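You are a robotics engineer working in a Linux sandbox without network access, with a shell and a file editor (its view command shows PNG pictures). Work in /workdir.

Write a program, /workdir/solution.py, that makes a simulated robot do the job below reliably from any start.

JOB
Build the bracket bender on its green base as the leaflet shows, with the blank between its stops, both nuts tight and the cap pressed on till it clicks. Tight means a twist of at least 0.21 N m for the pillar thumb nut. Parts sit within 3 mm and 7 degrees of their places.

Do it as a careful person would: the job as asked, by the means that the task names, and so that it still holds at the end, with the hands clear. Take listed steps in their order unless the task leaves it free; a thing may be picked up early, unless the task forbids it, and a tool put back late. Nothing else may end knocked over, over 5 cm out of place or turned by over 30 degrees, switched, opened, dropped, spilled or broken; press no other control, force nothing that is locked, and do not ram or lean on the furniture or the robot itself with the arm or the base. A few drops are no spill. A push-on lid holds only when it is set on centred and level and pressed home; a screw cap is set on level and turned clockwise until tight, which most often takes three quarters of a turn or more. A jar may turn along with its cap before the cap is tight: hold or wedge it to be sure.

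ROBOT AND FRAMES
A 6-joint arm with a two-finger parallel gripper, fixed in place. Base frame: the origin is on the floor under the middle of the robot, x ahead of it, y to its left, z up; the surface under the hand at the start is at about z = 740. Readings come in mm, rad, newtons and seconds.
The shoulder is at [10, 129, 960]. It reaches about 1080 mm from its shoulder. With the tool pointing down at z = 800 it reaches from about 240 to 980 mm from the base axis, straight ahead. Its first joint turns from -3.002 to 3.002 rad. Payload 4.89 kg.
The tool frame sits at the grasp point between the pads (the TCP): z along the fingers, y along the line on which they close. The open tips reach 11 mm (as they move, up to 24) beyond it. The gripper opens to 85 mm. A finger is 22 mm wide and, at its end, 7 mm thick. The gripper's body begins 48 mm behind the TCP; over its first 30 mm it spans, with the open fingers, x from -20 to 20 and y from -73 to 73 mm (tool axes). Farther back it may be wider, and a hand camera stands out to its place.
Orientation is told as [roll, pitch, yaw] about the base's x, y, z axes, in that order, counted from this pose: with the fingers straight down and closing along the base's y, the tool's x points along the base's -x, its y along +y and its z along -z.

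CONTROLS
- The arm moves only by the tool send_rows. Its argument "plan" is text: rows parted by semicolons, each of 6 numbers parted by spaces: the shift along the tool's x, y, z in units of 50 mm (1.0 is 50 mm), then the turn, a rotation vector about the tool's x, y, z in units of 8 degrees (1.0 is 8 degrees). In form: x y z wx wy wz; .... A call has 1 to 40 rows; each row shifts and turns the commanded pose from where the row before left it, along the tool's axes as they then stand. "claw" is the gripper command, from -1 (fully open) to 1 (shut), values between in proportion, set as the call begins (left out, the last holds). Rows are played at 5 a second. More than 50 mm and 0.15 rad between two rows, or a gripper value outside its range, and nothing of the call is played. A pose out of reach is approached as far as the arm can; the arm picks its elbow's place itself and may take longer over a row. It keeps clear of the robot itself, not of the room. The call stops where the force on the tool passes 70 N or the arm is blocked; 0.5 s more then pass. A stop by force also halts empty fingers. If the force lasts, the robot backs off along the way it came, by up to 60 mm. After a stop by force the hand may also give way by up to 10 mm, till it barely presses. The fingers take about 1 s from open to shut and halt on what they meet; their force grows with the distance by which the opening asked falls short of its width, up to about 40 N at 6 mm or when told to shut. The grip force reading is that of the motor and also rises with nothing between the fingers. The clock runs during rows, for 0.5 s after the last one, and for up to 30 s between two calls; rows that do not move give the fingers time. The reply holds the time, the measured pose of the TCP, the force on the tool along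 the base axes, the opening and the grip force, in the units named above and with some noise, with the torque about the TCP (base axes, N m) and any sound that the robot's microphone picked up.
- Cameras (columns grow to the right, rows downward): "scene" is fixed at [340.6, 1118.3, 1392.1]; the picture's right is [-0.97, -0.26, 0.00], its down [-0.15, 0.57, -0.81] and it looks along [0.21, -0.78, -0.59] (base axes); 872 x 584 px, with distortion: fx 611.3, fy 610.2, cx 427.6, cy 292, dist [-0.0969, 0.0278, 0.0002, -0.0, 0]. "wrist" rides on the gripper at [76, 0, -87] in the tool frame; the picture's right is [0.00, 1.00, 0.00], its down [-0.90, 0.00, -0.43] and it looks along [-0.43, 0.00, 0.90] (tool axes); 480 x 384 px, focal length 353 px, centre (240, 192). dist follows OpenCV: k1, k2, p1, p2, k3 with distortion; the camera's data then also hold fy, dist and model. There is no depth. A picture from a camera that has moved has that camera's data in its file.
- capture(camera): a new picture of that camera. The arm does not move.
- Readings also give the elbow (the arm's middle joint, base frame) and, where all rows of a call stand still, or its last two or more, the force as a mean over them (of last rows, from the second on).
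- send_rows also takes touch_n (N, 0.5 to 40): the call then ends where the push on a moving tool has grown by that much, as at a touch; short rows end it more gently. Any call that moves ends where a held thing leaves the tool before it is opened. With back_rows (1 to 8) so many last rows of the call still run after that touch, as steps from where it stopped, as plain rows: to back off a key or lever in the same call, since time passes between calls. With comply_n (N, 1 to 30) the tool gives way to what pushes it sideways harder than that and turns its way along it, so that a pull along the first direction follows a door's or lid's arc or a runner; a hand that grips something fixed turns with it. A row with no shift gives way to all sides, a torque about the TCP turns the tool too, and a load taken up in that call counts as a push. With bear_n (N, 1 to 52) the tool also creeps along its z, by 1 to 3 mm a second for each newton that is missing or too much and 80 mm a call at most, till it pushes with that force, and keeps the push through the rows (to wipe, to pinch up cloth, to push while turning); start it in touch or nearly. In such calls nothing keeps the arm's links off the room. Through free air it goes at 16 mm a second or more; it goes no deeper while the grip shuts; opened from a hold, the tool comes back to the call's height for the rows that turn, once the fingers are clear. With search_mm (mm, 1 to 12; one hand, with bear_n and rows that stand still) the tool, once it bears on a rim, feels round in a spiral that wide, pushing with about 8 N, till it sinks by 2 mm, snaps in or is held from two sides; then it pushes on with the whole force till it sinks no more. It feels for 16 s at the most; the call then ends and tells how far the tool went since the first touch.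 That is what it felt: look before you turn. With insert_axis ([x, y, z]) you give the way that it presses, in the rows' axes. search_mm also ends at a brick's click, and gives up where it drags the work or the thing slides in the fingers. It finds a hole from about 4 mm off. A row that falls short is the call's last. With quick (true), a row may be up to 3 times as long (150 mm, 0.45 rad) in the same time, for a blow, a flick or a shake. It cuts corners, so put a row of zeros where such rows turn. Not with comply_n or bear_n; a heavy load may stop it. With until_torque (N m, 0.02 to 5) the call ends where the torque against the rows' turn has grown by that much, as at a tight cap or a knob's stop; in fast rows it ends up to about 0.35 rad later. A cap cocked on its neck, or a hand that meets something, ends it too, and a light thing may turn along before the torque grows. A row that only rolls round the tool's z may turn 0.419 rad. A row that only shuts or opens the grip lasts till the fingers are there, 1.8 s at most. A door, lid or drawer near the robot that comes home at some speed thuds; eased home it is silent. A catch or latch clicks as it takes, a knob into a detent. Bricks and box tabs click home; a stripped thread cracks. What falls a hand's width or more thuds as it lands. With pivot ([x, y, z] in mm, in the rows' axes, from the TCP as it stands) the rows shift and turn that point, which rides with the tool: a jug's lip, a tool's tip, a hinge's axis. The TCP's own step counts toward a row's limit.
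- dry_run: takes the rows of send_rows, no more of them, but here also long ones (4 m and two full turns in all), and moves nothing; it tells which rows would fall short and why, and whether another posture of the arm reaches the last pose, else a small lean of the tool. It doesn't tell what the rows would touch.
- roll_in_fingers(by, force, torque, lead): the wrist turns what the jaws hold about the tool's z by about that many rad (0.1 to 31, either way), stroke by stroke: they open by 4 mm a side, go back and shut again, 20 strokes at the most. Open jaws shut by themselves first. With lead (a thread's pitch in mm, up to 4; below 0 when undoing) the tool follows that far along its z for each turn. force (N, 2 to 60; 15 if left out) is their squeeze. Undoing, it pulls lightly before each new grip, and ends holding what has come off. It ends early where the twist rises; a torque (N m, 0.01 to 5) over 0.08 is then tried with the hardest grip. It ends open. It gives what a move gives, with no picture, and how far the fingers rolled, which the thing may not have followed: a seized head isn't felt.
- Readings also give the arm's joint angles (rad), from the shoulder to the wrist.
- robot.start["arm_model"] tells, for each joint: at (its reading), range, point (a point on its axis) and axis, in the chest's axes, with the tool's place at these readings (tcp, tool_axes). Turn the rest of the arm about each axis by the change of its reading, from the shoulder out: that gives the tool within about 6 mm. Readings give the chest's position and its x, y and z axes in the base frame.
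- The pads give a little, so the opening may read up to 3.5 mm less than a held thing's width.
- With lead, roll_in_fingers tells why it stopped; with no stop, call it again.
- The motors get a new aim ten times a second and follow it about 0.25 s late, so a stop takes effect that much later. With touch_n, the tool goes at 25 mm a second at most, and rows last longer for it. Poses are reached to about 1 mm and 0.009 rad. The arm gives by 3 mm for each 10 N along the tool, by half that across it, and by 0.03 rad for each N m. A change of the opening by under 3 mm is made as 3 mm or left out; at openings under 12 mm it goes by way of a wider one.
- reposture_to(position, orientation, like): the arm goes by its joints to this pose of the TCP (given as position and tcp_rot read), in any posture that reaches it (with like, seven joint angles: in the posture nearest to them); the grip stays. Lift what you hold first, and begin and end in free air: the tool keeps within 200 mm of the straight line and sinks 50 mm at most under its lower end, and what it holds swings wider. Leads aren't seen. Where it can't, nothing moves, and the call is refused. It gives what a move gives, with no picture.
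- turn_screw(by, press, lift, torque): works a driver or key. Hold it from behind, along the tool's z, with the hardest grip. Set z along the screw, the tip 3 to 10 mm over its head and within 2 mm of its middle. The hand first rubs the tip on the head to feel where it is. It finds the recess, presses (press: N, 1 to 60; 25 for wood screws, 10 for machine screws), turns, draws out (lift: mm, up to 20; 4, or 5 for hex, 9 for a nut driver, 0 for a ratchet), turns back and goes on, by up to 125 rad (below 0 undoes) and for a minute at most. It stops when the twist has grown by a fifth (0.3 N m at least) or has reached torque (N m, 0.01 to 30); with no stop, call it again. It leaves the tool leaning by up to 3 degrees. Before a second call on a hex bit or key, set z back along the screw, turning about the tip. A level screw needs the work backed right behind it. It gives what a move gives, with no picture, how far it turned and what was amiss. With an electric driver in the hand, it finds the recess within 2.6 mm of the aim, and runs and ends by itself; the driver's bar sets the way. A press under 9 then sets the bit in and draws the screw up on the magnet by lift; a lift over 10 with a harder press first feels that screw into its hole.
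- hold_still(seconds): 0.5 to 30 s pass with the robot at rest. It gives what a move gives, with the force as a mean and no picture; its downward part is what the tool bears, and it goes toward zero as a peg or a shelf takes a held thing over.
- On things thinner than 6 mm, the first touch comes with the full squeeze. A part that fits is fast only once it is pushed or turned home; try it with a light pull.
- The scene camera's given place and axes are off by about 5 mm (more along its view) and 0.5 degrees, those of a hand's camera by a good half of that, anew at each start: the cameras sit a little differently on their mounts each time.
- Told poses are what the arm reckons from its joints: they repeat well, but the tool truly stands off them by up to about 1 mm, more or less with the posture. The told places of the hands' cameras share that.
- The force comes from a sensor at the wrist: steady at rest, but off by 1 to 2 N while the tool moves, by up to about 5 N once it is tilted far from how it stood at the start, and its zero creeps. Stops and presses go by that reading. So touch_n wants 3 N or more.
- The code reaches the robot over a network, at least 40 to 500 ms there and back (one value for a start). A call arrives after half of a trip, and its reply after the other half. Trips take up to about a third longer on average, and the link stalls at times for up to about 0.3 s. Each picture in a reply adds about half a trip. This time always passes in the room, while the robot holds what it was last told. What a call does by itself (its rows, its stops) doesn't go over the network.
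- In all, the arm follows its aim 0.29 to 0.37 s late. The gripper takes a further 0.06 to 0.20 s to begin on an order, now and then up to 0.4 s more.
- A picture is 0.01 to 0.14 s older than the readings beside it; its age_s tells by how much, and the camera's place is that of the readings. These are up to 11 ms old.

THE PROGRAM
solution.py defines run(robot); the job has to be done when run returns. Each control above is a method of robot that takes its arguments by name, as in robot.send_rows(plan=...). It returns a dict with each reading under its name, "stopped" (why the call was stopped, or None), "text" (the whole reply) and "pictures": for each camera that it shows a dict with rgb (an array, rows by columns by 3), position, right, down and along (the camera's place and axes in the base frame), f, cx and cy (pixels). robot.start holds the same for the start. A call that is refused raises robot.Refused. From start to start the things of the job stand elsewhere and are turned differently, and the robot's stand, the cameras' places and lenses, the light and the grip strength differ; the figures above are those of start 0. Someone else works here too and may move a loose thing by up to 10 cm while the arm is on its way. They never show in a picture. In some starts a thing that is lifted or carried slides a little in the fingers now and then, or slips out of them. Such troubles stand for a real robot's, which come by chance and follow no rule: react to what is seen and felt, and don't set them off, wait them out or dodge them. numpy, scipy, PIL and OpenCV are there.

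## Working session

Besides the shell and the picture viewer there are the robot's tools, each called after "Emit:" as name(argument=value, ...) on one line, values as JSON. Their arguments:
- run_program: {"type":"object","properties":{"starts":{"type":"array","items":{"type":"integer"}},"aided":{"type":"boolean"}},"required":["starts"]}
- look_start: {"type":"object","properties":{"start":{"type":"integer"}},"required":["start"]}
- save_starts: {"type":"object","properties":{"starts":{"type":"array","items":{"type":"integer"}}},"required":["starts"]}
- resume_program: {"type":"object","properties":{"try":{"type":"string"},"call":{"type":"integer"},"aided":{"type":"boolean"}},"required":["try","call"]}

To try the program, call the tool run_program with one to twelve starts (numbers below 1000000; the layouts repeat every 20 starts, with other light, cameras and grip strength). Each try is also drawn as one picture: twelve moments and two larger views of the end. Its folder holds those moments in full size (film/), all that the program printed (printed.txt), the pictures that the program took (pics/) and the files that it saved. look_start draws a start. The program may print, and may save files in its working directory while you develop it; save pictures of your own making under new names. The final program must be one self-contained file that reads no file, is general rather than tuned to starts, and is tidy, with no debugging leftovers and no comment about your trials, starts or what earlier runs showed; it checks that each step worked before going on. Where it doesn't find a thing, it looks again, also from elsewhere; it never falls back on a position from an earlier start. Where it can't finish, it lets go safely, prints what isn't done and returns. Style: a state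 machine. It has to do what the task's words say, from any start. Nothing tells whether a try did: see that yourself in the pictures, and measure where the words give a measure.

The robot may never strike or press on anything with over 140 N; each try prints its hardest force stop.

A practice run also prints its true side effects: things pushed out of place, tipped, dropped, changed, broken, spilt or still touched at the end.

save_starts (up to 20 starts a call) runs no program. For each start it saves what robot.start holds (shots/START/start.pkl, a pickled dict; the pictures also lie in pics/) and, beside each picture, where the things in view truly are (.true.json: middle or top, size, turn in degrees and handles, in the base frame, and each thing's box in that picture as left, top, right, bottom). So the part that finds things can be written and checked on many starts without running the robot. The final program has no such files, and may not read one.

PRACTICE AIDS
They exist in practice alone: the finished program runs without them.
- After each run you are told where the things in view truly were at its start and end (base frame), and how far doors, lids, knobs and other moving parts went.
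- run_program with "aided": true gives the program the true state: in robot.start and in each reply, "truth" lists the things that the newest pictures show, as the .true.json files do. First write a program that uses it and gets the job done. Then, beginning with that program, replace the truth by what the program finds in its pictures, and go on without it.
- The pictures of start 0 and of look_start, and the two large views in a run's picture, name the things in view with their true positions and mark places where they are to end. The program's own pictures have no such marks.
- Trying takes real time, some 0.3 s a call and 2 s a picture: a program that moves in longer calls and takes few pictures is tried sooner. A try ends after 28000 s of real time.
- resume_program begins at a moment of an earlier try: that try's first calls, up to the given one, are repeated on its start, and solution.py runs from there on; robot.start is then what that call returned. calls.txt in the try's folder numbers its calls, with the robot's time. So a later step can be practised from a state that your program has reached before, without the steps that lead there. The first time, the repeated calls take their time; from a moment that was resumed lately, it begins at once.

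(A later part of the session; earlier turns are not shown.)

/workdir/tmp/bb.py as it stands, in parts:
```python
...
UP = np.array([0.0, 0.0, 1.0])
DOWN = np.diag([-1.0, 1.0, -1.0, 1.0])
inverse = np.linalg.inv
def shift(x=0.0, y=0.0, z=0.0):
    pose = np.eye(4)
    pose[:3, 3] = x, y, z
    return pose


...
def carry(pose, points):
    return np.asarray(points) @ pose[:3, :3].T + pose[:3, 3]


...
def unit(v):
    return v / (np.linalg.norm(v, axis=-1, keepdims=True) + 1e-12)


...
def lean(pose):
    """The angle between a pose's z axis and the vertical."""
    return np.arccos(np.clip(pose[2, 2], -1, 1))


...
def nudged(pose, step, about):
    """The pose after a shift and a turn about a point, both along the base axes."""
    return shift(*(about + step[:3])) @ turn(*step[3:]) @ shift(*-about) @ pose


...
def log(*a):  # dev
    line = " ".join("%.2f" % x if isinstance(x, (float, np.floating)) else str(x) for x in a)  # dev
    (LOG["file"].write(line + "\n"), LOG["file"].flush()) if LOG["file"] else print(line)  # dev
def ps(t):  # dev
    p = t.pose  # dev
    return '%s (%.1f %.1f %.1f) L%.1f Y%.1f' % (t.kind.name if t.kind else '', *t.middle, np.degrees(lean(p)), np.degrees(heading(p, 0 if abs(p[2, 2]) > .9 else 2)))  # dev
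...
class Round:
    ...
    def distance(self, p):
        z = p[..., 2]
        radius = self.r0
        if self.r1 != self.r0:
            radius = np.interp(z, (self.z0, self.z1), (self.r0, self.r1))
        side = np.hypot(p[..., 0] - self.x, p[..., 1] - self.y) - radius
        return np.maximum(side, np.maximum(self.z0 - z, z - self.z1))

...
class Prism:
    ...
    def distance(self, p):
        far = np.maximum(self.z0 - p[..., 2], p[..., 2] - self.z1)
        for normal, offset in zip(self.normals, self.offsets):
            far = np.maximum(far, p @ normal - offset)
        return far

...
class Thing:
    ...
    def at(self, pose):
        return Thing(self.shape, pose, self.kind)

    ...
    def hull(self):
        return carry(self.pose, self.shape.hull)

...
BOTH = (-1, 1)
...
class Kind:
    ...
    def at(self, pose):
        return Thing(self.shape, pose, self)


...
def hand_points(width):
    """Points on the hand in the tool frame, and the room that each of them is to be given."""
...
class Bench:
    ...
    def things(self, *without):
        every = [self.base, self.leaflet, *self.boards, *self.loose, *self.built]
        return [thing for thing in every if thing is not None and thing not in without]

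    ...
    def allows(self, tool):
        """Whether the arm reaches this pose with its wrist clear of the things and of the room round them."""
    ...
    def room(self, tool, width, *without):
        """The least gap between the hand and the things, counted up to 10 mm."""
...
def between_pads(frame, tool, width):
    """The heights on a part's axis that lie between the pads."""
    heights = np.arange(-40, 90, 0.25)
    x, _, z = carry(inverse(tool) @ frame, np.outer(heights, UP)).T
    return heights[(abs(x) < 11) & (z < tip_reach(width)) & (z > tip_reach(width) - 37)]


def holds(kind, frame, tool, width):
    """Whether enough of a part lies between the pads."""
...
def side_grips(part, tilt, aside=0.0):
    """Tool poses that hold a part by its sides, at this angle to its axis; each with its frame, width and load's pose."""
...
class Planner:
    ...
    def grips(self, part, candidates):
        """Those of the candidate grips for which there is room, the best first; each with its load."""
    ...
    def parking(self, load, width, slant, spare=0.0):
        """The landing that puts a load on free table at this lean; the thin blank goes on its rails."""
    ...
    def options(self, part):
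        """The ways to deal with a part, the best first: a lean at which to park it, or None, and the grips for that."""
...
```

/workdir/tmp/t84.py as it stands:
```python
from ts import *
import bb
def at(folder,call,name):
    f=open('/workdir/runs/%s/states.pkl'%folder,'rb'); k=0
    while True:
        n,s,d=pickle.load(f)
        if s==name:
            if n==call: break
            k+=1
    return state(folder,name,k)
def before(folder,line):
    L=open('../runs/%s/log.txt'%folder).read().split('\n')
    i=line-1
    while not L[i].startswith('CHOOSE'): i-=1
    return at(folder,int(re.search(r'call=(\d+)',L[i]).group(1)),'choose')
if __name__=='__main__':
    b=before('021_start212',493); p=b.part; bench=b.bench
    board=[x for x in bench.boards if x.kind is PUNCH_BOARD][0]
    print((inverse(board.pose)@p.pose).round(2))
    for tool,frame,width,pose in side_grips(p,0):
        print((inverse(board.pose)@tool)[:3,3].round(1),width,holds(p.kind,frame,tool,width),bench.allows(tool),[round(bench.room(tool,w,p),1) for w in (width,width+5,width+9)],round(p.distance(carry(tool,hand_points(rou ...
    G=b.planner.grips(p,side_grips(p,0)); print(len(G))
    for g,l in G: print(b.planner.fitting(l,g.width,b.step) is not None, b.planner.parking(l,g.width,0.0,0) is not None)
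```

```bash
cd /workdir; cat src/10_shapes.py | sed -n 1,221p | grep -vE '^\s*$' | head -200; grep -h "plan plate" runs/020_*/log.txt | cut -c1-170 | head -5;  grep -h "plan bush" runs/020_*/log.txt | cut -c1-170 | head -3
```

```text
# ---------------------------------------------------------------- shapes
class Round:
    """An upright cylinder or cone frustum."""
    def __init__(self, radius, z0, z1, top=None, x=0.0, y=0.0):
        self.r0, self.r1 = radius, radius if top is None else top
        self.z0, self.z1, self.x, self.y = z0, z1, x, y
    def distance(self, p):
        z = p[..., 2]
        radius = self.r0
        if self.r1 != self.r0:
            radius = np.interp(z, (self.z0, self.z1), (self.r0, self.r1))
        side = np.hypot(p[..., 0] - self.x, p[..., 1] - self.y) - radius
        return np.maximum(side, np.maximum(self.z0 - z, z - self.z1))
    def rim(self, radius, z, count):
        a = np.arange(count) * 2 * np.pi / count
        return (np.c_[self.x + radius * np.cos(a), self.y + radius * np.sin(a), np.full(count, z)],
                np.c_[-np.sin(a), np.cos(a), np.zeros(count)] * np.pi * radius / count)
    def edges(self):
        return [self.rim(r, z, int(14 + 2 * r)) for r, z in ((self.r0, self.z0), (self.r1, self.z1))]
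    def outline(self, eye):
        """Points on the two lines along which the wall turns away from the eye."""
        dx, dy = eye[0] - self.x, eye[1] - self.y
        far = np.hypot(dx, dy)
        if self.r0 != self.r1 or far < 1.05 * self.r0 or self.z1 - self.z0 < 3:
            return np.zeros((0, 3))
        z = spread(self.z0, self.z1, 2.0)
        a = np.repeat(np.arctan2(dy, dx) + np.arccos(self.r0 / far) * np.array([-1, 1]), len(z))
        return np.c_[self.x + self.r0 * np.cos(a), self.y + self.r0 * np.sin(a), np.tile(z, 2)]
    def skin(self):
        count = int(8 + self.r0)
        rings = [(np.interp(z, (self.z0, self.z1), (self.r0, self.r1)), z) for z in spread(self.z0, self.z1, 5.0)]
        for radius, z in ((self.r0, self.z0), (self.r1, self.z1)):
            rings += [(r, z) for r in spread(0, radius, 2.5)]
        return np.vstack([self.rim(r, z, count)[0] for r, z in rings])
class Prism:
    """An upright prism over a convex outline, given anticlockwise; it tapers if its top has another outline."""
    def __init__(self, corners, z0, z1, top=None):
        self.z0, self.z1 = z0, z1
        self.foot, self.top = (np.array([[*q, z] for q in ring], float)
                               for ring, z in ((corners, z0), (top or corners, z1)))
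        self.normals = unit(np.cross(np.roll(self.foot, -1, 0) - self.foot, self.top - self.foot))
        self.offsets = (self.normals * self.foot).sum(1)
    def distance(self, p):
        far = np.maximum(self.z0 - p[..., 2], p[..., 2] - self.z1)
        for normal, offset in zip(self.normals, self.offsets):
            far = np.maximum(far, p @ normal - offset)
        return far
    def edges(self):
        found = []
        for starts, ends in ((self.foot, np.roll(self.foot, -1, 0)), (self.top, np.roll(self.top, -1, 0)),
                             (self.foot, self.top)):
            for a, b in zip(starts, ends):
                length = np.linalg.norm(b - a)
                if length > 3:
                    s = spread(0, length, 2.0 + length / 50)
                    found.append((a + np.outer(s, unit(b - a)), np.tile(s[0] * unit(b - a), (len(s), 1))))
        return found
    def outline(self, eye):
        return np.zeros((0, 3))
    def skin(self):
        low, high = self.foot.min(0), self.foot.max(0)
        gap = 3.0 + (high - low).max() / 20
        points = list(itertools.product(spread(low[0], high[0], gap), spread(low[1], high[1], gap), (self.z0, self.z1)))
        for share in spread(0, 1, gap / (self.z1 - self.z0)):
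            ring = self.foot + share * (self.top - self.foot)
            for a, b in zip(ring, np.roll(ring, -1, 0)):
                points += [a + s * unit(b - a) for s in spread(0, np.linalg.norm(b - a), gap)]
        return np.array(points)
def spread(low, high, gap):
    """The middles of about gap-long pieces of a range."""
    count = max(1, int(round((high - low) / gap)))
    return low + (np.arange(count) + 0.5) * (high - low) / count
def block(x0, x1, y0, y1, z0, z1):
    return Prism([(x0, y0), (x1, y0), (x1, y1), (x0, y1)], z0, z1)
def slab(length, width, z0, z1, top=None):
    """A block round the z axis; it tapers if its top has another length and width."""
    foot, top = ([(-x / 2, -y / 2), (x / 2, -y / 2), (x / 2, y / 2), (-x / 2, y / 2)]
                 for x, y in ((length, width), top or (length, width)))
    return Prism(foot, z0, z1, top)
def turned(profile, x=0.0, y=0.0):
    """The frusta of a lathe part whose (radius, height) corners are listed from the foot up."""
    return [Round(r0, z0, z1, r1, x, y) for (r0, z0), (r1, z1) in zip(profile, profile[1:]) if z1 > z0]
class Shape:
    """Solids less cuts, with sample points on its creases and on its skin."""
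    def __init__(self, solids, cuts=()):
        self.solids, self.cuts = list(solids), list(cuts)
        pieces = self.solids + self.cuts
        points, tangents = map(np.vstack, zip(*(edge for piece in pieces for edge in piece.edges())))
        first = np.unique(np.round(points, 2) + 0.0, axis=0, return_index=True)[1]
        points, tangents = points[first], tangents[first]
        u = unit(np.cross(tangents, [0.31, 0.52, 0.8]))
        v = np.cross(unit(tangents), u)
        a = np.linspace(0, 2 * np.pi, 48, endpoint=False)[:, None, None]
        filled = (self.distance(points + 0.15 * (u * np.cos(a) + v * np.sin(a))) < 0).mean(0)
        crease = (filled > 0.1) & (filled < 0.9) & (abs(filled - 0.5) > 0.07)
        self.points, self.tangents = points[crease], tangents[crease]
        skin = np.vstack([piece.skin() for piece in self.solids])
        around = self.distance(skin + 0.2 * np.vstack([np.eye(3), -np.eye(3)])[:, None])
        self.skin = skin[(around.max(0) > 0) & (around.min(0) < 0)]
        self.hull = np.vstack([self.points, self.skin])
        self.low, self.high = self.hull.min(0), self.hull.max(0)
        self.middle = (self.low + self.high) / 2
        self.size = np.linalg.norm(self.hull - self.middle, axis=1).max()
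        self.enough = 0.6 * len(self.points)  # how many edge points tell this shape from another
    def distance(self, p):
        """About how far the points lie outside the shape; below zero inside."""
        far = self.solids[0].distance(p)
        for solid in self.solids[1:]:
            far = np.minimum(far, solid.distance(p))
        for cut in self.cuts:
            far = np.maximum(far, -cut.distance(p))
        return far
    def hides(self, points, eye):
        """Which of the points this shape hides from the eye (all in the shape's own frame)."""
        rays = unit(eye - points)
        with np.errstate(divide="ignore", invalid="ignore"):
            a, b = (self.low - points) / rays, (self.high - points) / rays
        enter = np.maximum(np.nanmax(np.minimum(a, b), 1), 0.5)
        leave = np.minimum(np.nanmin(np.maximum(a, b), 1), np.linalg.norm(eye - points, axis=1))
        hidden = np.zeros(len(points), bool)
        crossing = leave > enter
        if crossing.any():
            share = np.linspace(0.01, 1, 20)[:, None] ** 1.6
            depth = enter[crossing] + share * (leave - enter)[crossing]
            hidden[crossing] = (self.distance(points[crossing] + depth[..., None] * rays[crossing]) < -0.04).any(0)
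        return hidden
    def edges(self, eye):
        """The creases and outlines that face the eye, as the middles and the halves of short strokes."""
        outline = np.vstack([solid.outline(eye) for solid in self.solids])
        outline = outline[self.distance(outline) > -0.05]
        points = np.vstack([self.points, outline])
        tangents = np.vstack([self.tangents, np.tile(UP, (len(outline), 1))])
        seen = ~self.hides(points, eye)
        return points[seen], tangents[seen]
class Thing:
    """A shape at a pose."""
    def __init__(self, shape, pose, kind=None):
        self.shape, self.pose, self.kind = shape, pose, kind
    def at(self, pose):
        return Thing(self.shape, pose, self.kind)
    @property
    def middle(self):
        return carry(self.pose, self.shape.middle)
    @property
    def hull(self):
        return carry(self.pose, self.shape.hull)
    def distance(self, points):
        return self.shape.distance(carry(inverse(self.pose), points))
    def near(self, point, radius):
        local = carry(inverse(self.pose), point)
        return np.linalg.norm(local - np.clip(local, self.shape.low, self.shape.high)) < radius
    def sunk_in(self, others):
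        """The share of this thing's skin that lies inside other things."""
        points, inside = self.hull, False
        for other in others:
            if other.near(self.middle, self.shape.size):
                inside = inside | (other.distance(points) < -2)
        return np.mean(inside)
class Stack:
    """Things that move as one, as a shape in the frame of the first of them."""
    def __init__(self, things):
        self.things = [thing.at(inverse(things[0].pose) @ thing.pose) for thing in things]
        self.middle, self.enough, self.seen = things[0].shape.middle, 50, []
    def edges(self, eye):
        for earlier, edges in self.seen:
            if np.linalg.norm(earlier - eye) < 2:
                return edges
        found = []
        for thing in self.things:
            points, halves = thing.shape.edges(carry(inverse(thing.pose), eye))
            points, halves = carry(thing.pose, points), halves @ thing.pose[:3, :3].T
            for other in self.things:
                if other is not thing and len(points):
                    back = inverse(other.pose)
                    seen = ~other.shape.hides(carry(back, points), carry(back, eye))
                    points, halves = points[seen], halves[seen]
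            found.append((points, halves))
        self.seen.append((eye, tuple(map(np.vstack, zip(*found)))))
        return self.seen[-1][1]
  plan plate (668.0 -191.1 762.2) L0.0 Y-91.0 slant None open 68 room 10.80 lean 0.00 0.20 short 0.00 load [-0.   -0.   24.75]
  plan plate (673.3 101.0 762.6) L0.0 Y-89.8 slant None open 68 room 10.80 lean 0.00 0.15 short 0.00 load [-0.   -0.   24.88]
  plan plate (672.3 51.0 761.7) L0.0 Y-90.2 slant None open 68 room 10.80 lean 0.00 0.08 short 0.00 load [-0.   -0.   24.95]
  plan plate (723.6 -440.1 763.8) L0.0 Y-90.9 slant None open 68 room 10.80 lean 0.00 0.02 short 0.00 load [ 0.   -0.   25.03]
  plan plate (753.0 329.8 763.5) L0.0 Y-44.0 slant None open 68 room 10.80 lean 0.00 0.25 short 0.00 load [-0.   -0.   24.89]
  plan bush (594.0 -175.8 758.1) L0.0 Y-91.4 slant None open 44 room 12.00 lean 0.00 0.20 short 0.00 load [-0.   -0.   36.65]
  plan bush (521.9 -174.5 757.9) L0.0 Y-90.1 slant None open 44 room 12.00 lean 0.00 0.20 short 0.00 load [ 0.   -0.   36.65]
  plan bush (599.2 114.8 758.3) L0.0 Y-91.3 slant None open 44 room 10.75 lean 0.00 0.15 short 0.00 load [-0.  -0.  36.9]
```

```bash
cd /workdir; cat > tmp/fd.py <<'E'
import glob,re,sys,collections
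R=collections.defaultdict(list)
for f in sorted(glob.glob('/workdir/runs/%s_*'%sys.argv[1])):
    cur=None
    L=open(f+'/log.txt').read().split('\n')
    for i,l in enumerate(L+['CHOOSE t=0 cpu=0 call=0 end 0']):
        m=re.match(r'[A-Z_]+ t=(\d+) cpu=\d+ call=\d+ (.*)',l)
        if m:
            if cur and m[2]!=cur['step']:
                R[cur['kind']].append('%s:%d%s%s'%(f.split('start')[1],cur['line'],'/'+''.join(cur['tr']) if cur['tr'] else '','!' if cur['skip'] else '')); cur=None
            step=m[2]
            if cur and l.startswith('HUNT'): cur['h']+=1; cur['tr']+=['h']*(cur['h']>1)
            if cur and l.startswith('PARK'): cur['tr'].append('p')
        if (l.startswith('FORCED') or 'TROUBLE' in l and 'left the' in l) and not cur: cur=dict(kind=step.rsplit(' ',1)[0],step=step,tr=[],skip=False,line=i+1,h=0)
        elif cur and l.startswith('TROUBLE') and 'test drop' not in l:
            cur['tr'].append(next((c for k,c in (('no room','R'),('not where','W'),('did not shut','S'),('not go in','I'),('left the','D'),('met some','M'),('arrive','A'),('not in its','P'),('nut','N')) if k in l),'?'))
        if cur and l.startswith('SKIPPED'): cur['skip']=True
for k,v in R.items(): print(k,len(v),' '.join(v))
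E
python tmp/fd.py 021
```

```text
dowel 10 200:58/Whpp 201:117/p 203:114/Shp 204:87 209:64/p 209:148 210:142/RhRhRhRhRhRhRhRhRhRhRhRhR! 214:112 216:91/RhRhRhRhRhRhRhRhRhRhRhRhR! 218:62
spring seat 4 200:444 203:445/Dh 204:715 214:347
plate 6 200:602 206:325 210:1778 212:464/RhRhRhRhRhRhRhRhRhRhRhRhR! 214:581 216:1109
bush 7 200:684 206:386 207:1250/p 210:1839 216:1174/p 216:1315 218:1018/p
washer 3 200:806/pSDh 204:1158/Sh 210:2047
nut 14 200:947 203:898 203:1012 204:1273 204:1348 206:717 206:786/NNNNNNNNNNANN! 207:1508/WhRhWhhhShRhWhhhShRhhhhhhSDhRhhhhhhhRhhhhhhS! 210:2136 210:2269/pp 214:758 214:891/pp 216:1500 218:1183/NN
cap 7 200:1045/p 203:1082/Sh 204:1464 206:963/ppppppppppppp! 207:2468/Wh 210:2391 218:1468/pp
die 7 201:202/p 203:239 204:171 207:112/p 210:449/W 216:414 218:182
blank 4 201:342 204:411/RhRhRhRhRhRhRhRhRhRhRhRhR! 210:1337/SDhSDhSDhShSDhSD! 214:304
spring 12 201:408 203:584 204:832 204:927 207:1058/p 210:1577 210:1672/pW 214:436/p 216:901/p 216:1019/p 218:786 218:848
stop 11 203:346 204:251 207:207/IIIIIIPpIWhWWW! 207:836/RhRhRhRhRhR! 209:232 210:571/IppWIIIIIIIII! 212:199/pp 214:154 214:217/p 216:560/p 218:251
punch 5 203:752/p 206:538/pp 207:1345 210:1940/p 216:1381
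```

```bash
cd /workdir; sed -n '963,$p' runs/021_start206/log.txt | grep -E "study |plan|parked|found|shut|rival" | cut -c1-150 | head -24; sed -n '836,880p' runs/021_start207/log.txt | grep -E "study |plan|parked|found|shut" | cut -c1-150 | head -4; sed -n '1508,$p' runs/021_start207/log.txt | grep -E "found|venture|doubtful" | cut -c1-200 | head -12
```

```text
  found cap (598.7 112.6 751.5) L180.0 Y179.7 0.81
   rival cap (598.9 112.3 751.5) L180.0 Y-180.0 0.80
   rival cap (599.0 112.4 752.6) L0.0 Y-12.1 0.66
   rival cap (594.7 113.7 756.2) L90.0 Y-19.4 0.46
   rival cap (594.7 112.9 756.2) L90.0 Y159.2 0.47
   rival cap (598.9 112.3 751.5) L180.0 Y168.2 0.81
  study cap (598.9 112.3 751.5) L180.0 Y168.2 0.80
  plan cap (598.9 112.3 751.5) L180.0 Y168.2 slant 1.57 open 43.60 room 5.97 lean 60.00 30.00 short 0.00 load [ 5.55 -0.   12.72]
  shut 26.70 23.80 [2.3, 0.7, -0.9]
  parked True cap (390.3 248.3 755.8) L90.0 Y-28.9 0.00 [-0.   -0.31 -1.8 ] [-0.5, 1.6, 2.2]
   rival cap (393.6 247.4 755.9) L90.0 Y-28.1 0.69
   rival cap (392.7 248.1 751.6) L0.0 Y-37.8 0.45
   rival cap (393.6 247.4 755.9) L90.0 Y-28.1 0.69
   rival cap (391.5 248.5 755.6) L95.5 Y152.3 0.68
   rival cap (390.6 248.3 750.8) L180.0 Y151.0 0.39
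  study cap (394.2 247.0 756.0) L85.6 Y-28.7 0.75
  plan cap (394.2 247.0 756.0) L85.6 Y-28.7 slant 1.57 open 43.60 room 12.00 lean 4.38 0.00 short 0.00 load [ 8.75  0.   15.92]
  shut 26.70 23.50 [-0.5, 1.1, 2.6]
  parked True cap (390.3 248.3 755.8) L90.0 Y-28.9 0.00 [-0.79  0.11  1.21] [0.3, 0.9, 2.3]
   rival cap (389.4 248.2 755.5) L90.0 Y-28.0 0.67
   rival cap (390.1 248.3 751.5) L0.0 Y-29.0 0.39
   rival cap (389.4 248.2 755.5) L90.0 Y-28.0 0.67
   rival cap (385.6 250.2 755.7) L90.0 Y151.4 0.65
   rival cap (386.2 249.4 751.2) L180.0 Y142.3 0.41
  found stop (600.1 212.8 743.7) L90.0 Y-142.1 0.63
  study stop (599.8 212.9 744.1) L90.0 Y-142.9 0.68
  found stop (599.7 213.0 743.8) L90.0 Y-142.8 0.63
  study stop (599.6 212.9 744.6) L90.0 Y-142.9 0.62
  doubtful [(0.39, 'nut (548.2 224.5 752.5) L80.8 Y95.2'), (0.35, 'nut (622.8 225.9 757.2) L80.1 Y88.9'), (0.29, 'nut (601.7 206.6 752.9) L90.0 Y-60.2'), (0.29, 'nut (543.8 221.4 761.8) L90.0 Y96.6')]
  doubtful [(0.3, 'nut (587.1 212.8 762.7) L90.0 Y110.3'), (0.29, 'nut (595.7 205.2 754.2) L90.0 Y-61.8'), (0.27, 'nut (590.8 214.1 748.5) L180.0 Y-180.0'), (0.24, 'nut (594.1 210.6 748.7) L0.0 Y-0.0'
  doubtful [(0.32, 'nut (598.5 215.4 754.1) L90.0 Y117.3'), (0.32, 'nut (596.5 216.9 753.6) L90.0 Y127.0'), (0.29, 'nut (597.4 210.4 748.6) L0.0 Y-0.1'), (0.29, 'nut (595.1 218.7 757.0) L180.0 Y179.9'
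  doubtful [(0.33, 'nut (596.3 213.1 753.8) L90.0 Y118.7'), (0.3, 'nut (598.0 210.9 752.4) L90.0 Y-56.7'), (0.29, 'nut (601.5 216.0 762.7) L90.0 Y125.2'), (0.29, 'nut (597.1 210.6 753.5) L90.0 Y-60.6'
  doubtful [(0.29, 'nut (521.0 -127.4 762.2) L90.0 Y39.4'), (0.26, 'nut (483.1 -154.3 753.8) L90.0 Y-6.7'), (0.26, 'nut (485.2 -137.2 753.7) L90.0 Y-6.8'), (0.25, 'nut (484.2 -154.4 753.7) L90.0 Y-5.8
  venture nut (596.3 213.1 753.8) L90.0 Y118.7 0.33
  doubtful [(0.33, 'nut (594.7 204.6 753.4) L90.0 Y-58.4'), (0.33, 'nut (596.3 210.6 753.8) L90.0 Y-61.5'), (0.32, 'nut (598.6 206.7 754.0) L90.0 Y-58.7'), (0.29, 'nut (597.5 210.0 754.0) L90.0 Y-72.3
  doubtful [(0.33, 'nut (597.9 213.0 753.7) L90.0 Y117.7'), (0.32, 'nut (599.2 216.6 753.6) L90.0 Y117.0'), (0.29, 'nut (599.3 211.2 753.4) L90.0 Y-62.2'), (0.28, 'nut (600.7 211.5 748.4) L0.0 Y-2.1')
  doubtful [(0.3, 'nut (597.5 41.0 832.7) L90.0 Y84.7'), (0.29, 'nut (597.6 40.6 832.9) L90.0 Y85.1'), (0.26, 'nut (558.7 36.2 771.8) L90.0 Y175.3'), (0.25, 'nut (575.9 50.4 795.9) L90.0 Y172.6')]
  doubtful [(0.28, 'nut (572.6 65.6 833.4) L90.0 Y-179.5'), (0.24, 'nut (566.9 54.7 833.2) L90.0 Y-5.5'), (0.23, 'nut (578.8 46.1 796.3) L90.0 Y-1.1'), (0.23, 'nut (576.5 82.5 796.0) L90.0 Y-179.8')]
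  found nut (582.2 63.2 782.0) L77.3 Y-4.8 0.65
  doubtful [(0.46, 'nut (544.0 223.0 759.4) L77.1 Y92.9'), (0.36, 'nut (591.7 211.3 763.0) L90.0 Y114.1'), (0.33, 'nut (598.1 205.9 753.8) L90.0 Y-61.2'), (0.32, 'nut (576.4 61.3 795.2) L82.2 Y-5.4')]
```

```bash
cd /workdir/tmp; cat > t85.py <<'E'
from t84 import *
L=open('../runs/021_start206/log.txt').read().split('\n')
line=[i for i,l in enumerate(L) if 'plan cap' in l][3]
b=before('021_start206',line+1); p=b.part; bench=b.bench; print(ps(p))
print([l[:120] for l in L[line-3:line+1]])
for slant,c in b.planner.options(p):
    c=list(c)
    if slant not in (None,0.0): break
    h=[x for x in c if holds(p.kind,x[1],x[0],x[2])]
    a=[x for x in h if bench.allows(x[0])]
    G=b.planner.grips(p,c)
    print(slant,len(c),len(h),len(a),len(G),[(round(np.degrees(lean(g.tool@DOWN))),b.planner.parking(l,g.width,0.0,0) is not None) for g,l in G[:6]])
E
python t85.py
```

```text
cap (389.2 248.3 755.6) lean 86.3 yaw -28.3
['  [v189 study]', '  [v190 study]', 'CHOOSE t=3514 cpu=162 call=818 cap 0', '  plan cap (389.2 248.3 755.6) L86.3 Y-28.3 slant 1.57 open 43.60 room 12.00 lean 3.66 0.00 short 0.00 load [ 8.75  0.  ']
None 0 0 0 0 []
0.0 80 64 52 2 [(49, False), (49, False)]
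0.0 80 64 15 0 []
0.0 80 68 63 29 [(31, False), (31, False), (31, False), (31, False), (31, False), (31, False)]
0.0 48 48 0 0 []
0.0 0 0 0 0 []
0.0 0 0 0 0 []
0.0 80 63 52 0 []
0.0 80 65 17 0 []
0.0 80 65 61 23 [(31, False), (31, False), (31, False), (31, False), (31, False), (31, False)]
0.0 48 45 0 0 []
0.0 0 0 0 0 []
0.0 0 0 0 0 []
0.0 80 63 50 0 []
0.0 80 65 16 0 []
0.0 80 65 59 29 [(31, False), (31, False), (31, False), (31, False), (31, False), (31, False)]
0.0 48 45 0 0 []
0.0 0 0 0 0 []
0.0 0 0 0 0 []
```

```bash
cd /workdir/tmp; cat >> t85.py <<'E'
print('---')
for ln in (86.3,88,90,93):
  q=p.at(nudged(p.pose,np.r_[0,0,0,np.radians(ln-86.3)*unit(np.cross(UP,p.pose[:3,2]))],p.middle))
  out=[]
  for tilt in (25,35,45,55):
    c=list(itertools.chain(*(side_grips(q,s*np.radians(tilt),0) for s in BOTH)))
    G=b.planner.grips(q,c)
    out.append((tilt,len(G),[k for k,(g,l) in enumerate(G) if b.planner.parking(l,g.width,0.0,0) is not None][:5]))
  print(ps(q),q.hull[:,2].min().round(1),bench.table.round(1),out)
tilt=45
for s in BOTH:
  for tool,frame,width,pose in side_grips(p,s*np.radians(tilt),0):
    if abs(tool[2,1])<.05 and bench.allows(tool): print(round(np.degrees(lean(tool@DOWN))),holds(p.kind,frame,tool,width),between_pads(frame,tool,width)[[0,-1]],round(bench.room(tool,width,p),1),round(p.distance(carry(tool,hand_points(round(width+14))[0])).min(),1),[round(bench.room(tool@shift(z=-k),width+14,p),1) for k in (0,12,30,60)], round(carry(inverse(pose)@tool,hand_points(30)[0])[:,2].min(),1))
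E
python t85.py | sed -n '/---/,$p'
```

```text
---
cap (389.2 248.3 755.6) lean 86.3 yaw -28.3 740.2 741.0 [(25, 0, []), (35, 0, []), (45, 0, []), (55, 0, [])]
cap (389.2 248.3 755.6) lean 88.0 yaw -28.3 740.4 741.0 [(25, 0, []), (35, 0, []), (45, 0, []), (55, 0, [])]
cap (389.2 248.3 755.6) lean 90.0 yaw -28.3 740.8 741.0 [(25, 0, []), (35, 0, []), (45, 0, []), (55, 0, [])]
cap (389.2 248.3 755.6) lean 93.0 yaw -28.3 740.5 741.0 [(25, 0, []), (35, 0, []), (45, 0, []), (55, 0, [])]
41 True [10.   36.75] -10.2 7.2 [np.float64(-10.1), np.float64(-8.5), np.float64(-10.3), np.float64(-9.3)] 7.8
41 True [ 7.   33.75] -10.4 7.2 [np.float64(-10.3), np.float64(-8.3), np.float64(-10.4), np.float64(-10.0)] 4.8
41 True [ 4.   30.75] -7.9 7.2 [np.float64(-7.8), np.float64(-8.4), np.float64(-10.6), np.float64(-10.0)] 1.8
41 True [ 1.   27.75] -5.0 7.2 [np.float64(-4.9), np.float64(-5.6), np.float64(-10.0), np.float64(-7.8)] -1.2
41 True [-2.   24.75] -3.9 7.2 [np.float64(-3.8), np.float64(-2.6), np.float64(-11.0), np.float64(-4.8)] -4.2
41 True [-5.   21.75] -4.1 7.2 [np.float64(-4.0), np.float64(-2.0), np.float64(-9.9), np.float64(-2.8)] -7.2
41 True [-8.   18.75] -3.4 7.2 [np.float64(-3.3), np.float64(-2.2), np.float64(-8.5), np.float64(-3.0)] -10.2
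41 True [-11.    15.75] -2.5 7.2 [np.float64(-2.5), np.float64(-0.9), np.float64(-5.5), np.float64(-3.2)] -13.2
41 True [10.   36.75] -12.7 7.2 [np.float64(-12.7), np.float64(-11.9), np.float64(-11.5), np.float64(-7.5)] 7.8
41 True [ 7.   33.75] -12.5 7.2 [np.float64(-12.5), np.float64(-12.1), np.float64(-11.4), np.float64(-10.1)] 4.8
41 True [ 4.   30.75] -14.1 7.2 [np.float64(-14.1), np.float64(-12.9), np.float64(-11.6), np.float64(-11.3)] 1.8
41 True [ 1.   27.75] -13.4 7.2 [np.float64(-13.4), np.float64(-13.1), np.float64(-11.8), np.float64(-11.5)] -1.2
41 True [-2.   24.75] -14.3 7.2 [np.float64(-14.3), np.float64(-13.3), np.float64(-12.0), np.float64(-11.4)] -4.2
41 True [-5.   21.75] -12.1 7.2 [np.float64(-12.1), np.float64(-13.5), np.float64(-11.7), np.float64(-11.2)] -7.2
41 True [-8.   18.75] -14.4 7.2 [np.float64(-14.4), np.float64(-13.6), np.float64(-12.2), np.float64(-11.6)] -10.2
41 True [-11.    15.75] -11.8 7.2 [np.float64(-11.8), np.float64(-13.4), np.float64(-12.9), np.float64(-10.4)] -13.2
```

```bash
cd /workdir/tmp; cat >> t85.py <<'E'
print('+++')
for t in bench.things(p):
    d=t.distance(carry(tool,hand_points(30)[0])).min()
    if d<10: print(ps(t),d)
print(tool[:3,3],tool[:3,2],ps(bench.base))
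E
python t85.py | sed -n '/+++/,$p'
```

```text
+++
base (590.3 244.7 795.0) lean 0.1 yaw 51.0 2.300403676084997
die (590.6 244.8 771.0) lean 0.1 yaw 51.3 9.904678627046607
stop (552.0 197.2 784.5) lean 0.1 yaw 51.3 9.883545497093213
spring (533.4 174.6 786.2) lean 0.2 yaw 51.0 -3.3759370105217226
plate (589.7 244.2 814.4) lean 0.1 yaw 50.8 -5.65472261398013
bush (533.5 174.9 818.3) lean 0.1 yaw 51.0 -1.2569489815711448
washer (533.8 174.6 830.8) lean 0.1 yaw 51.0 9.300888111089188
[386.941 252.802 770.8  ] [-0.67   0.153 -0.727] base (590.3 244.7 795.0) lean 0.1 yaw 51.0
```

```bash
cd /workdir; cat src/40_find.py | grep -vE '^\s*$'
```

```text
# ---------------------------------------------------------------- finding things
RESTING = (20, 20, 0.7, 0.004, 0.004, 0.5)
LEANING = (9, 9, 9, 0.3, 0.3, 0.3)
SLIDING = (5, 5, 0.05, 0.0003, 0.0003, 0.2)
def slide(thing, views, spans, others=(), axes=np.eye(3)):
    """The thing at the best of a grid of shifts along and turns about the axes, each within its span."""
    frame = np.kron(np.eye(2), axes)
    steps = np.array(list(itertools.product(*(np.linspace(-s, s, 17 if s else 1) for s in spans)))) @ frame.T
    total = np.zeros(len(steps))
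    for view in views:
        points, halves = view.edges_of(thing, others)
        points, normals = points[::1 + len(points) // 200], across(halves)[::1 + len(points) // 200]
        if len(points) > 3:
            moves = np.float32(view.levers(points, normals, thing.middle) @ steps.T)
            reach = min(abs(moves).max(), 60) + 1
            offsets, slope = view.slopes(points, normals, reach)
            merit = cv2.dilate(slope / (slope + 0.15), np.ones((1, 1 + 2 * int(reach / 8))))
            merit -= merit.mean(1, keepdims=True)
            columns = np.clip(np.rint((moves - offsets[0]) * 2).astype(int), 0, len(offsets) - 1)
            total += np.take_along_axis(merit, columns, 1).sum(0)
    return thing.at(nudged(thing.pose, steps[total.argmax()], thing.middle)) if total.any() else thing
def fit(thing, views, others=(), slack=RESTING, reaches=(4, 2.5, 1.5, 1.2), axes=np.eye(3)):
    """The thing, shifted and turned till its edges lie on those in the pictures.
    slack: how freely it may shift along and turn about the axes.
    """
    frame = np.kron(np.eye(2), axes)
    stiffness, moved = frame @ np.diag(np.array(slack) ** -2.0) @ frame.T, np.zeros(6)
    for reach in reaches:
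        normal, pull = stiffness.copy(), -stiffness @ moved
        for view in views:
            points, halves = view.edges_of(thing, others)
            if len(points) > 3:
                miss, strength = view.find_edges(points, across(halves), reach)
                weight = strength ** 2 / (strength ** 2 + 0.08 ** 2) / (1 + (miss / (0.25 + reach / 4)) ** 2)
                levers = view.levers(points, across(halves), thing.middle)
                normal += levers.T @ (levers * weight[:, None])
                pull += levers.T @ (miss * weight)
        step = np.linalg.solve(normal, pull)
        thing, moved = thing.at(nudged(thing.pose, step, thing.middle)), moved + step
    return thing
def support(thing, views, others=(), fresh=False):
    """The share of a thing's visible edges that the pictures confirm; if fresh, with edges of nothing else."""
    hits, count = 0.0, 0.0
    for view in views:
        points, halves = view.edges_of(thing, others)
        if len(points):
            miss, strength = view.find_edges(points, across(halves), 1.6)
            counts = view.sample(view.mask, view.project(points))[:, 0] / 255 if fresh else np.ones(len(points))
            hits += counts @ (strength ** 2 / (strength ** 2 + 0.06 ** 2) * np.exp(-(miss / 1.1) ** 2))
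            count += 0.75 * counts.sum() + 0.25 * len(view.edges_of(thing)[0] if fresh else points)
    return hits / max(count, thing.shape.enough)
def has_colour(thing, views, others=()):
    """Whether the pictures show the thing's own colour on it, or on its top, which mirrors nothing but the light."""
    skin = carry(thing.pose, thing.shape.skin)
    for points in (skin, skin[thing.distance(skin + UP) > 0.7]):
        points, samples = points[::1 + len(points) // 100], []
        for view in views:
            seen = points[view.shows(points, [thing, *others])]
            if len(seen):
                red, green, blue = np.log(view.sample(view.rgb, view.project(seen))[:, 0].T + 8.0)
                samples.extend(np.c_[red - green, blue - green, green - view.brightness])
        if samples and thing.kind.colour in colour_names(*np.median(samples, 0)):
            return True
    return False
def colour_names(red, blue, shade):
    """What a colour may be called, from the logarithms of its red and blue over its green and of its brightness."""
    if red > 0.45:
        return ["red"]
    if red > -0.03 and -blue - 1.5 * abs(red) > 0.16:
        return ["brass"]
    if red < -0.2 or red - blue > 0.6:
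        return []
    return ["steel", "dark"] if red - blue < 0.3 and shade < -0.18 else ["steel"]
def gleam(dowel, views, others, play=0):
    """How clearly the pictures show the streak of light along a lying dowel, whose outline is faint, from 0 to 1;
    and the dowel moved onto that streak, each end by as much as the play."""
    share, level = spread(-1, 1, 0.15), unit(np.cross(dowel.pose[:3, 2], UP))
    axis = dowel.middle + np.outer(13 * share, dowel.pose[:3, 2])
    moves = np.array(list(itertools.product(np.linspace(-play, play, 1 + 4 * play), repeat=2)))
    total, count = np.zeros(len(moves)), 3
    for view in views:
        seen, side = view.shows(axis, others), 3.4 * unit(np.cross(dowel.pose[:3, 2], view.eye - dowel.middle))
        if seen.any():
            points = axis[seen] + (moves[:, :1] + moves[:, 1:] * share[seen])[..., None] * level
            logs = np.log([view.sample(view.rgb, view.project(points + k * side)) + 30.0 for k in (-1, 0, 1)])
            (left, top, right), white = logs[..., 1], (logs[..., 1] - logs[..., 2]).mean(0) < 0.22
            total += (white * np.tanh((top - np.maximum(left, right)).clip(0) / 0.2)).sum(1)
            count += seen.sum()
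    aside, skew = moves[total.argmax()]
    return total.max() / count, dowel.at(nudged(dowel.pose, np.r_[aside * level, 0, 0, -skew / 13], dowel.middle))
def gleams(part):
    return part.kind is DOWEL and abs(part.pose[2, 2]) < 0.5
def verdict(part, views, others, fresh=False):
    """How well the pictures bear a part out, from 0 to 1."""
    if not has_colour(part, views, others):
        return 0.0
    return support(part, views, others, fresh) * (0.8 + gleam(part, views, others)[0] if gleams(part) else 1)
def trued(part):
    """The part, set exactly upright or level if it nearly is."""
    slant = lean(part.pose)
    error = round(slant / (np.pi / 2)) * np.pi / 2 - slant
    axis = unit(np.cross(UP, part.pose[:3, 2]))
    return part.at(nudged(part.pose, np.r_[0, 0, 0, axis * error], part.middle)) if abs(error) < 0.03 else part
def settle(part, views, others, fresh=False):
    """A part fitted to the pictures, level or else leaning on something, and the verdict on it."""
    views = [view for view in views if view.covers(part.middle, part.shape.size)]
    part = fit(part, views, others, reaches=(3, 2, 1.5, 1.2))
    score = verdict(part, views, others, fresh)
    span = min(7, 0.25 * part.shape.size)
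    if gleams(part):
        other = gleam(part, views, others, 4)[1]
        axes = np.c_[other.pose[:3, 2], np.cross(UP, other.pose[:3, 2]), UP]
        other = fit(slide(other, views, (8, 0, 0, 0, 0, 0), others, axes), views, others,
                    (3, 0.15, 0.1, 0.002, 0.002, 0.015), (2, 1.5, 1.2), axes)
        if verdict(other, views, others, fresh) > score:
            part, score = other, verdict(other, views, others, fresh)
    for slack in (RESTING, LEANING)[:len(views)]:
        if 0.15 < score < 0.6:
            if slack is RESTING:
                other = fit(slide(part, views, (span, span, 0, 0, 0, 0.15), others), views, others)
            else:
                other = fit(part, views, others, slack, np.geomspace(1.4 * span, 1.2, 8))
            if verdict(other, views, others, fresh) > score + (0.04 if slack is RESTING else 0.08):
                part, score = other, verdict(other, views, others, fresh)
    return trued(part), score
def polish(part, views, others):
    """The part, or a clearly better fit of it from starts that lean a little to each side."""
    slant = min(0.25, 4.5 / part.shape.size)
    starts = [part.at(nudged(part.pose, slant * np.array([0, 0, 0, x, y, 0]), part.middle))
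              for x, y in ((0, 0), (1, 0), (-1, 0), (0, 1), (0, -1))]
    tried = [fit(start, views, others, (3, 3, 3, 0.2, 0.2, 0.2), (4, 3, 2, 1.5, 1.2)) for start in starts]
    best = max(tried, key=lambda guess: support(guess, views, others))
    log("  polish", ps(part), support(part, views, others), "->", ps(best), support(best, views, others))  # dev
    return trued(best) if support(best, views, others) > support(part, views, others) + 0.06 else part
class Relief:
    """The unexplained edges of some pictures, laid on level planes round a place."""
    def __init__(self, views, centre, radius, step):
        self.views, self.step = views, step
        self.corner, self.count = np.array(centre[:2]) - radius, int(2 * radius / step)
        self.layers = {}
    def layer(self, level):
        """The mean edge direction at a level, as the cosine and the sine of twice its angle."""
        if level not in self.layers:
            total, weight = np.zeros((2, self.count, self.count), np.float32), 0.4
            for view in self.views:
                square = self.corner, self.step, self.count, level * 3 * self.step
                fresh = view.laid_flat(view.mask, *square) / np.float32(255)
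                if fresh.any():
                    flat = cv2.log(np.float32(view.laid_flat(view.rgb, *square, cv2.BORDER_REPLICATE)) + 30)
                    dx, dy = cv2.Sobel(flat, -1, 1, 0, scale=0.25), cv2.Sobel(flat, -1, 0, 1, scale=0.25)
                    cos, sin = (cv2.transform(v, np.ones((1, 3))) for v in (dy * dy - dx * dx, -2 * dx * dy))
                    total += np.array([cos, sin]) * (fresh / (cv2.magnitude(cos, sin) + 0.1 ** 2))
                    weight = weight + fresh
            self.layers[level] = [cv2.GaussianBlur(part / weight, (0, 0), 0.7) for part in total]
        return self.layers[level]
    def scores(self, thing):
        """How well the thing, which stands at the origin, would match at each place."""
        points, halves = thing.shape.edges(carry(inverse(thing.pose), [0.0, 0.0, 1e5]))
        points, halves = carry(thing.pose, points), halves @ thing.pose[:3, :3].T
        length = np.cumsum(np.linalg.norm(halves[:, :2], axis=1))
        level = np.searchsorted(length, spread(0, length[-1], max(length[-1] / 70, self.step)))
        total = np.zeros((self.count, self.count), np.float32)
        for (x, y, z), (tx, ty, _) in zip(points[level] / self.step, halves[level]):
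            x, y, angle = round(x), round(y), 2 * np.arctan2(ty, tx)
            source = np.s_[max(y, 0):self.count + min(y, 0), max(x, 0):self.count + min(x, 0)]
            target = total[max(-y, 0):self.count + min(-y, 0), max(-x, 0):self.count + min(-x, 0)]
            for part, share in zip(self.layer(round(z / 3)), (np.cos(angle), np.sin(angle))):
                cv2.scaleAdd(part[source], share / len(level), target, target)
        return total
    def moved(self, thing, row, column):
        return thing.at(shift(*self.corner + self.step * np.array([column, row])) @ thing.pose)
    def best(self, thing):
        """The thing, which stands at the origin, at the place that suits it best, and its score there."""
        scores = self.scores(thing)
        return self.moved(thing, *divmod(scores.argmax(), self.count)), scores.max()
    def peaks(self, things):
        """The places that suit one of these things, which stand at the origin; the best first."""
        best, which = np.zeros((self.count, self.count), np.float32), np.zeros((self.count, self.count), int)
        for number, thing in enumerate(things):
            scores = self.scores(thing)
            which[scores > best] = number
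            best = np.maximum(best, scores)
        rows, columns = np.nonzero((best > 0.1) & (best == cv2.dilate(best, np.ones((7, 7)))))
        for index in np.argsort(-best[rows, columns])[:25]:
            yield self.moved(things[which[rows[index], columns[index]]], rows[index], columns[index])
def laid(kind, slant, floor, rolls):
    """The thing over the origin, resting on a floor at this lean, after each of these turns about its axis."""
    for roll in rolls:
        thing = kind.at(turn(y=slant) @ turn(z=roll))
        x, y, _ = thing.middle
        yield thing.at(shift(-x, -y, floor - thing.hull[:, 2].min()) @ thing.pose)
def resting(kind, slant, floor, step, rolls):
    """The thing over the origin in each way that it can rest at this lean on this floor."""
    flat = abs(np.sin(slant)) < 0.1
    yaws = spread(0, kind.period if flat else 2 * np.pi, min(0.27, 3.2 * step / kind.shape.size))
    rolls = np.arange(rolls) * np.pi / rolls if kind.period and not flat else [0.0]
    return [thing.at(turn(z=yaw) @ thing.pose) for thing in laid(kind, slant, floor, rolls) for yaw in yaws]
def tumbled(kind, views, centre, others):
    """Guesses at a part that leans in any way near a point, each with the verdict on it."""
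    size, flat = kind.shape.size, kind in (DIE, BLANK, PLATE)
    step = np.interp(size, (15, 40, 110), (1.0, 1.7, 2.5))
    relief = Relief(views, centre, 25 + size, step)
    def ranked(things, rises):
        found = (relief.best(thing.at(shift(*(centre[2] + rise * step) * UP - thing.middle) @ thing.pose))
                 for thing in things for rise in rises)
        return [part for part, _ in sorted(found, key=lambda guess: -guess[1])]
    slants = spread(0.1, 0.5 if flat else np.pi / 2 if kind in EITHER_WAY_UP else 3.05, min(0.3, 4.5 * step / size))
    ways = ranked([thing for slant in slants for thing in resting(kind, slant, 0, 1.3 * step, 4)], (-9, -2, 5))
    coloured = (part for part in ranked(ways[:20], range(-14, 10, 2))[:80] if has_colour(part, views, others))
    fitted = (fit(part, views, others, LEANING, (7, 5, 4, 3, 2, 1.5, 1.2)) for part in itertools.islice(coloured, 25))
    return [(trued(part), verdict(part, views, others, True)) for part in fitted]
def patches(kind, views, centre, radius, count):
    """The places where a patch of the base's green or of a board's wood colour has that thing's outline."""
    step, z = 5.0, TABLE_Z - kind.shape.low[2]
    corner, size = np.array(centre[:2]) - radius, int(2 * radius / step)
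    coloured = np.zeros((size, size), np.float32)
    for view in views:
        logs = np.log(np.float32(view.rgb) + 8)
        logs -= logs[..., 1:2]
        red, _, blue = cv2.split(logs - np.median(logs[::4, ::4], (0, 1)))
        tone = np.minimum(-red / 0.1, -blue / 0.04) if kind is BASE else np.minimum((red - blue) / 0.15, 20 * red + 2)
        coloured = np.maximum(coloured, view.laid_flat(np.clip(tone - 1, 0, 1), corner, step, size, z))
    coloured = cv2.morphologyEx(coloured, cv2.MORPH_CLOSE, cv2.getStructuringElement(cv2.MORPH_ELLIPSE, (15, 15)))
    x, y = np.meshgrid(*[step * np.arange(-40, 41)] * 2)
    yaws, scores = spread(0, np.pi, 0.06), []
    for yaw in yaws:
        far = kind.shape.solids[0].distance(carry(turn(z=-yaw), np.stack([x, y, 0 * x], -1)))
        inside, rim = far <= 0, (far > 0) & (far < 25)
        scores.append(cv2.filter2D(coloured, -1, np.float32(inside / inside.sum() - rim / rim.sum()),
                                   borderType=cv2.BORDER_CONSTANT))
    best, found = np.max(scores, 0), []
    while len(found) < count and best.max() > 0.3:
        row, column = np.unravel_index(best.argmax(), best.shape)
        yaw = yaws[np.argmax([score[row, column] for score in scores])]
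        found.append(kind.at(shift(*(corner + step * np.array([column, row])), z) @ turn(z=yaw)))
        cv2.circle(best, (int(column), int(row)), int(230 / step), 0, -1)
    return found
def calibrate(views, base):
    """The error in the camera's told pose and the base's true pose, from views of the base; or None."""
    seen = []
    for view in views:
        guess = fit(slide(base, [view], (10, 10, 0, 0, 0, 0.03)), [view], slack=(20, 20, 20, 0.05, 0.05, 0.1))
        if support(guess, [view]) > 0.45:
            points = view.edges_of(guess)[0][::3]
            seen.append((view, carry(inverse(guess.pose), points), view.project(points)))
    if len(seen) < len(views) - 2:
        return None
    def unpack(x):
        return shift(*x[:3]) @ turn(*x[3:6]), nudged(base.pose, x[6:], base.pose[:3, 3])
    def misses(x):
        correction, pose = unpack(x)
        found = [x / [3, 3, 3, 0.008, 0.008, 0.008, 20, 20, 3, 0.002, 0.002, 0.1]]
        for view, points, pixels in seen:
            view.pose = view.told @ correction
            found.append(0.3 * (view.project(carry(pose, points)) - pixels).ravel())
        return np.concatenate(found)
    result = least_squares(misses, np.zeros(12), loss="soft_l1", x_scale="jac")
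    log("cal rms", np.sqrt(np.mean(result.fun[12:] ** 2)) / 0.3, result.x[:3], np.degrees(result.x[3:6]), len(seen))  # dev
    correction, pose = unpack(result.x)
    for view in views:
        view.pose = view.told @ correction
    return correction, base.at(pose)
def pads_offset(views):
    """Where the open fingers stand in the told tool frame, from pictures of them before various things; or None."""
    view = copy.copy(views[0])
    view.rgb, view.screens = np.uint8(np.mean([each.rgb for each in views], 0)), []
    axes = view.tool[:3, :3]
    pads = slide(Thing(OPEN_PADS, view.tool), [view], (4, 4, 4, 0, 0, 0), axes=axes)
    pads = fit(pads, [view], slack=(5, 5, 5, 1e-4, 1e-4, 0.005), reaches=(3, 2, 1.5, 1.2), axes=axes)
    log("  pads", dp(view.tool, pads.pose), support(pads, [view]))  # dev
    return inverse(view.tool) @ pads.pose if support(pads, [view]) > 0.45 else None
def best_board(seed, view, kinds):
    """The board that a patch of wood most likely is, judged by its own edges and by those of its largest part."""
    tried = []
    for kind, quarter in itertools.product(kinds, range(4)):
        guess = kind.at(seed.pose @ turn(z=quarter * np.pi / 2))
        guess = fit(slide(guess, [view], (20, 20, 0, 0, 0, 0.08)), [view], reaches=(3, 2, 1.5))
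        part = HOMES[kind][0][0].at(guess.pose @ shift(*HOMES[kind][0][1:]))
        tried.append((support(guess, [view], [part]) + 0.7 * support(part, [view], [guess]), guess))
    return max(tried, key=lambda pair: pair[0])
```

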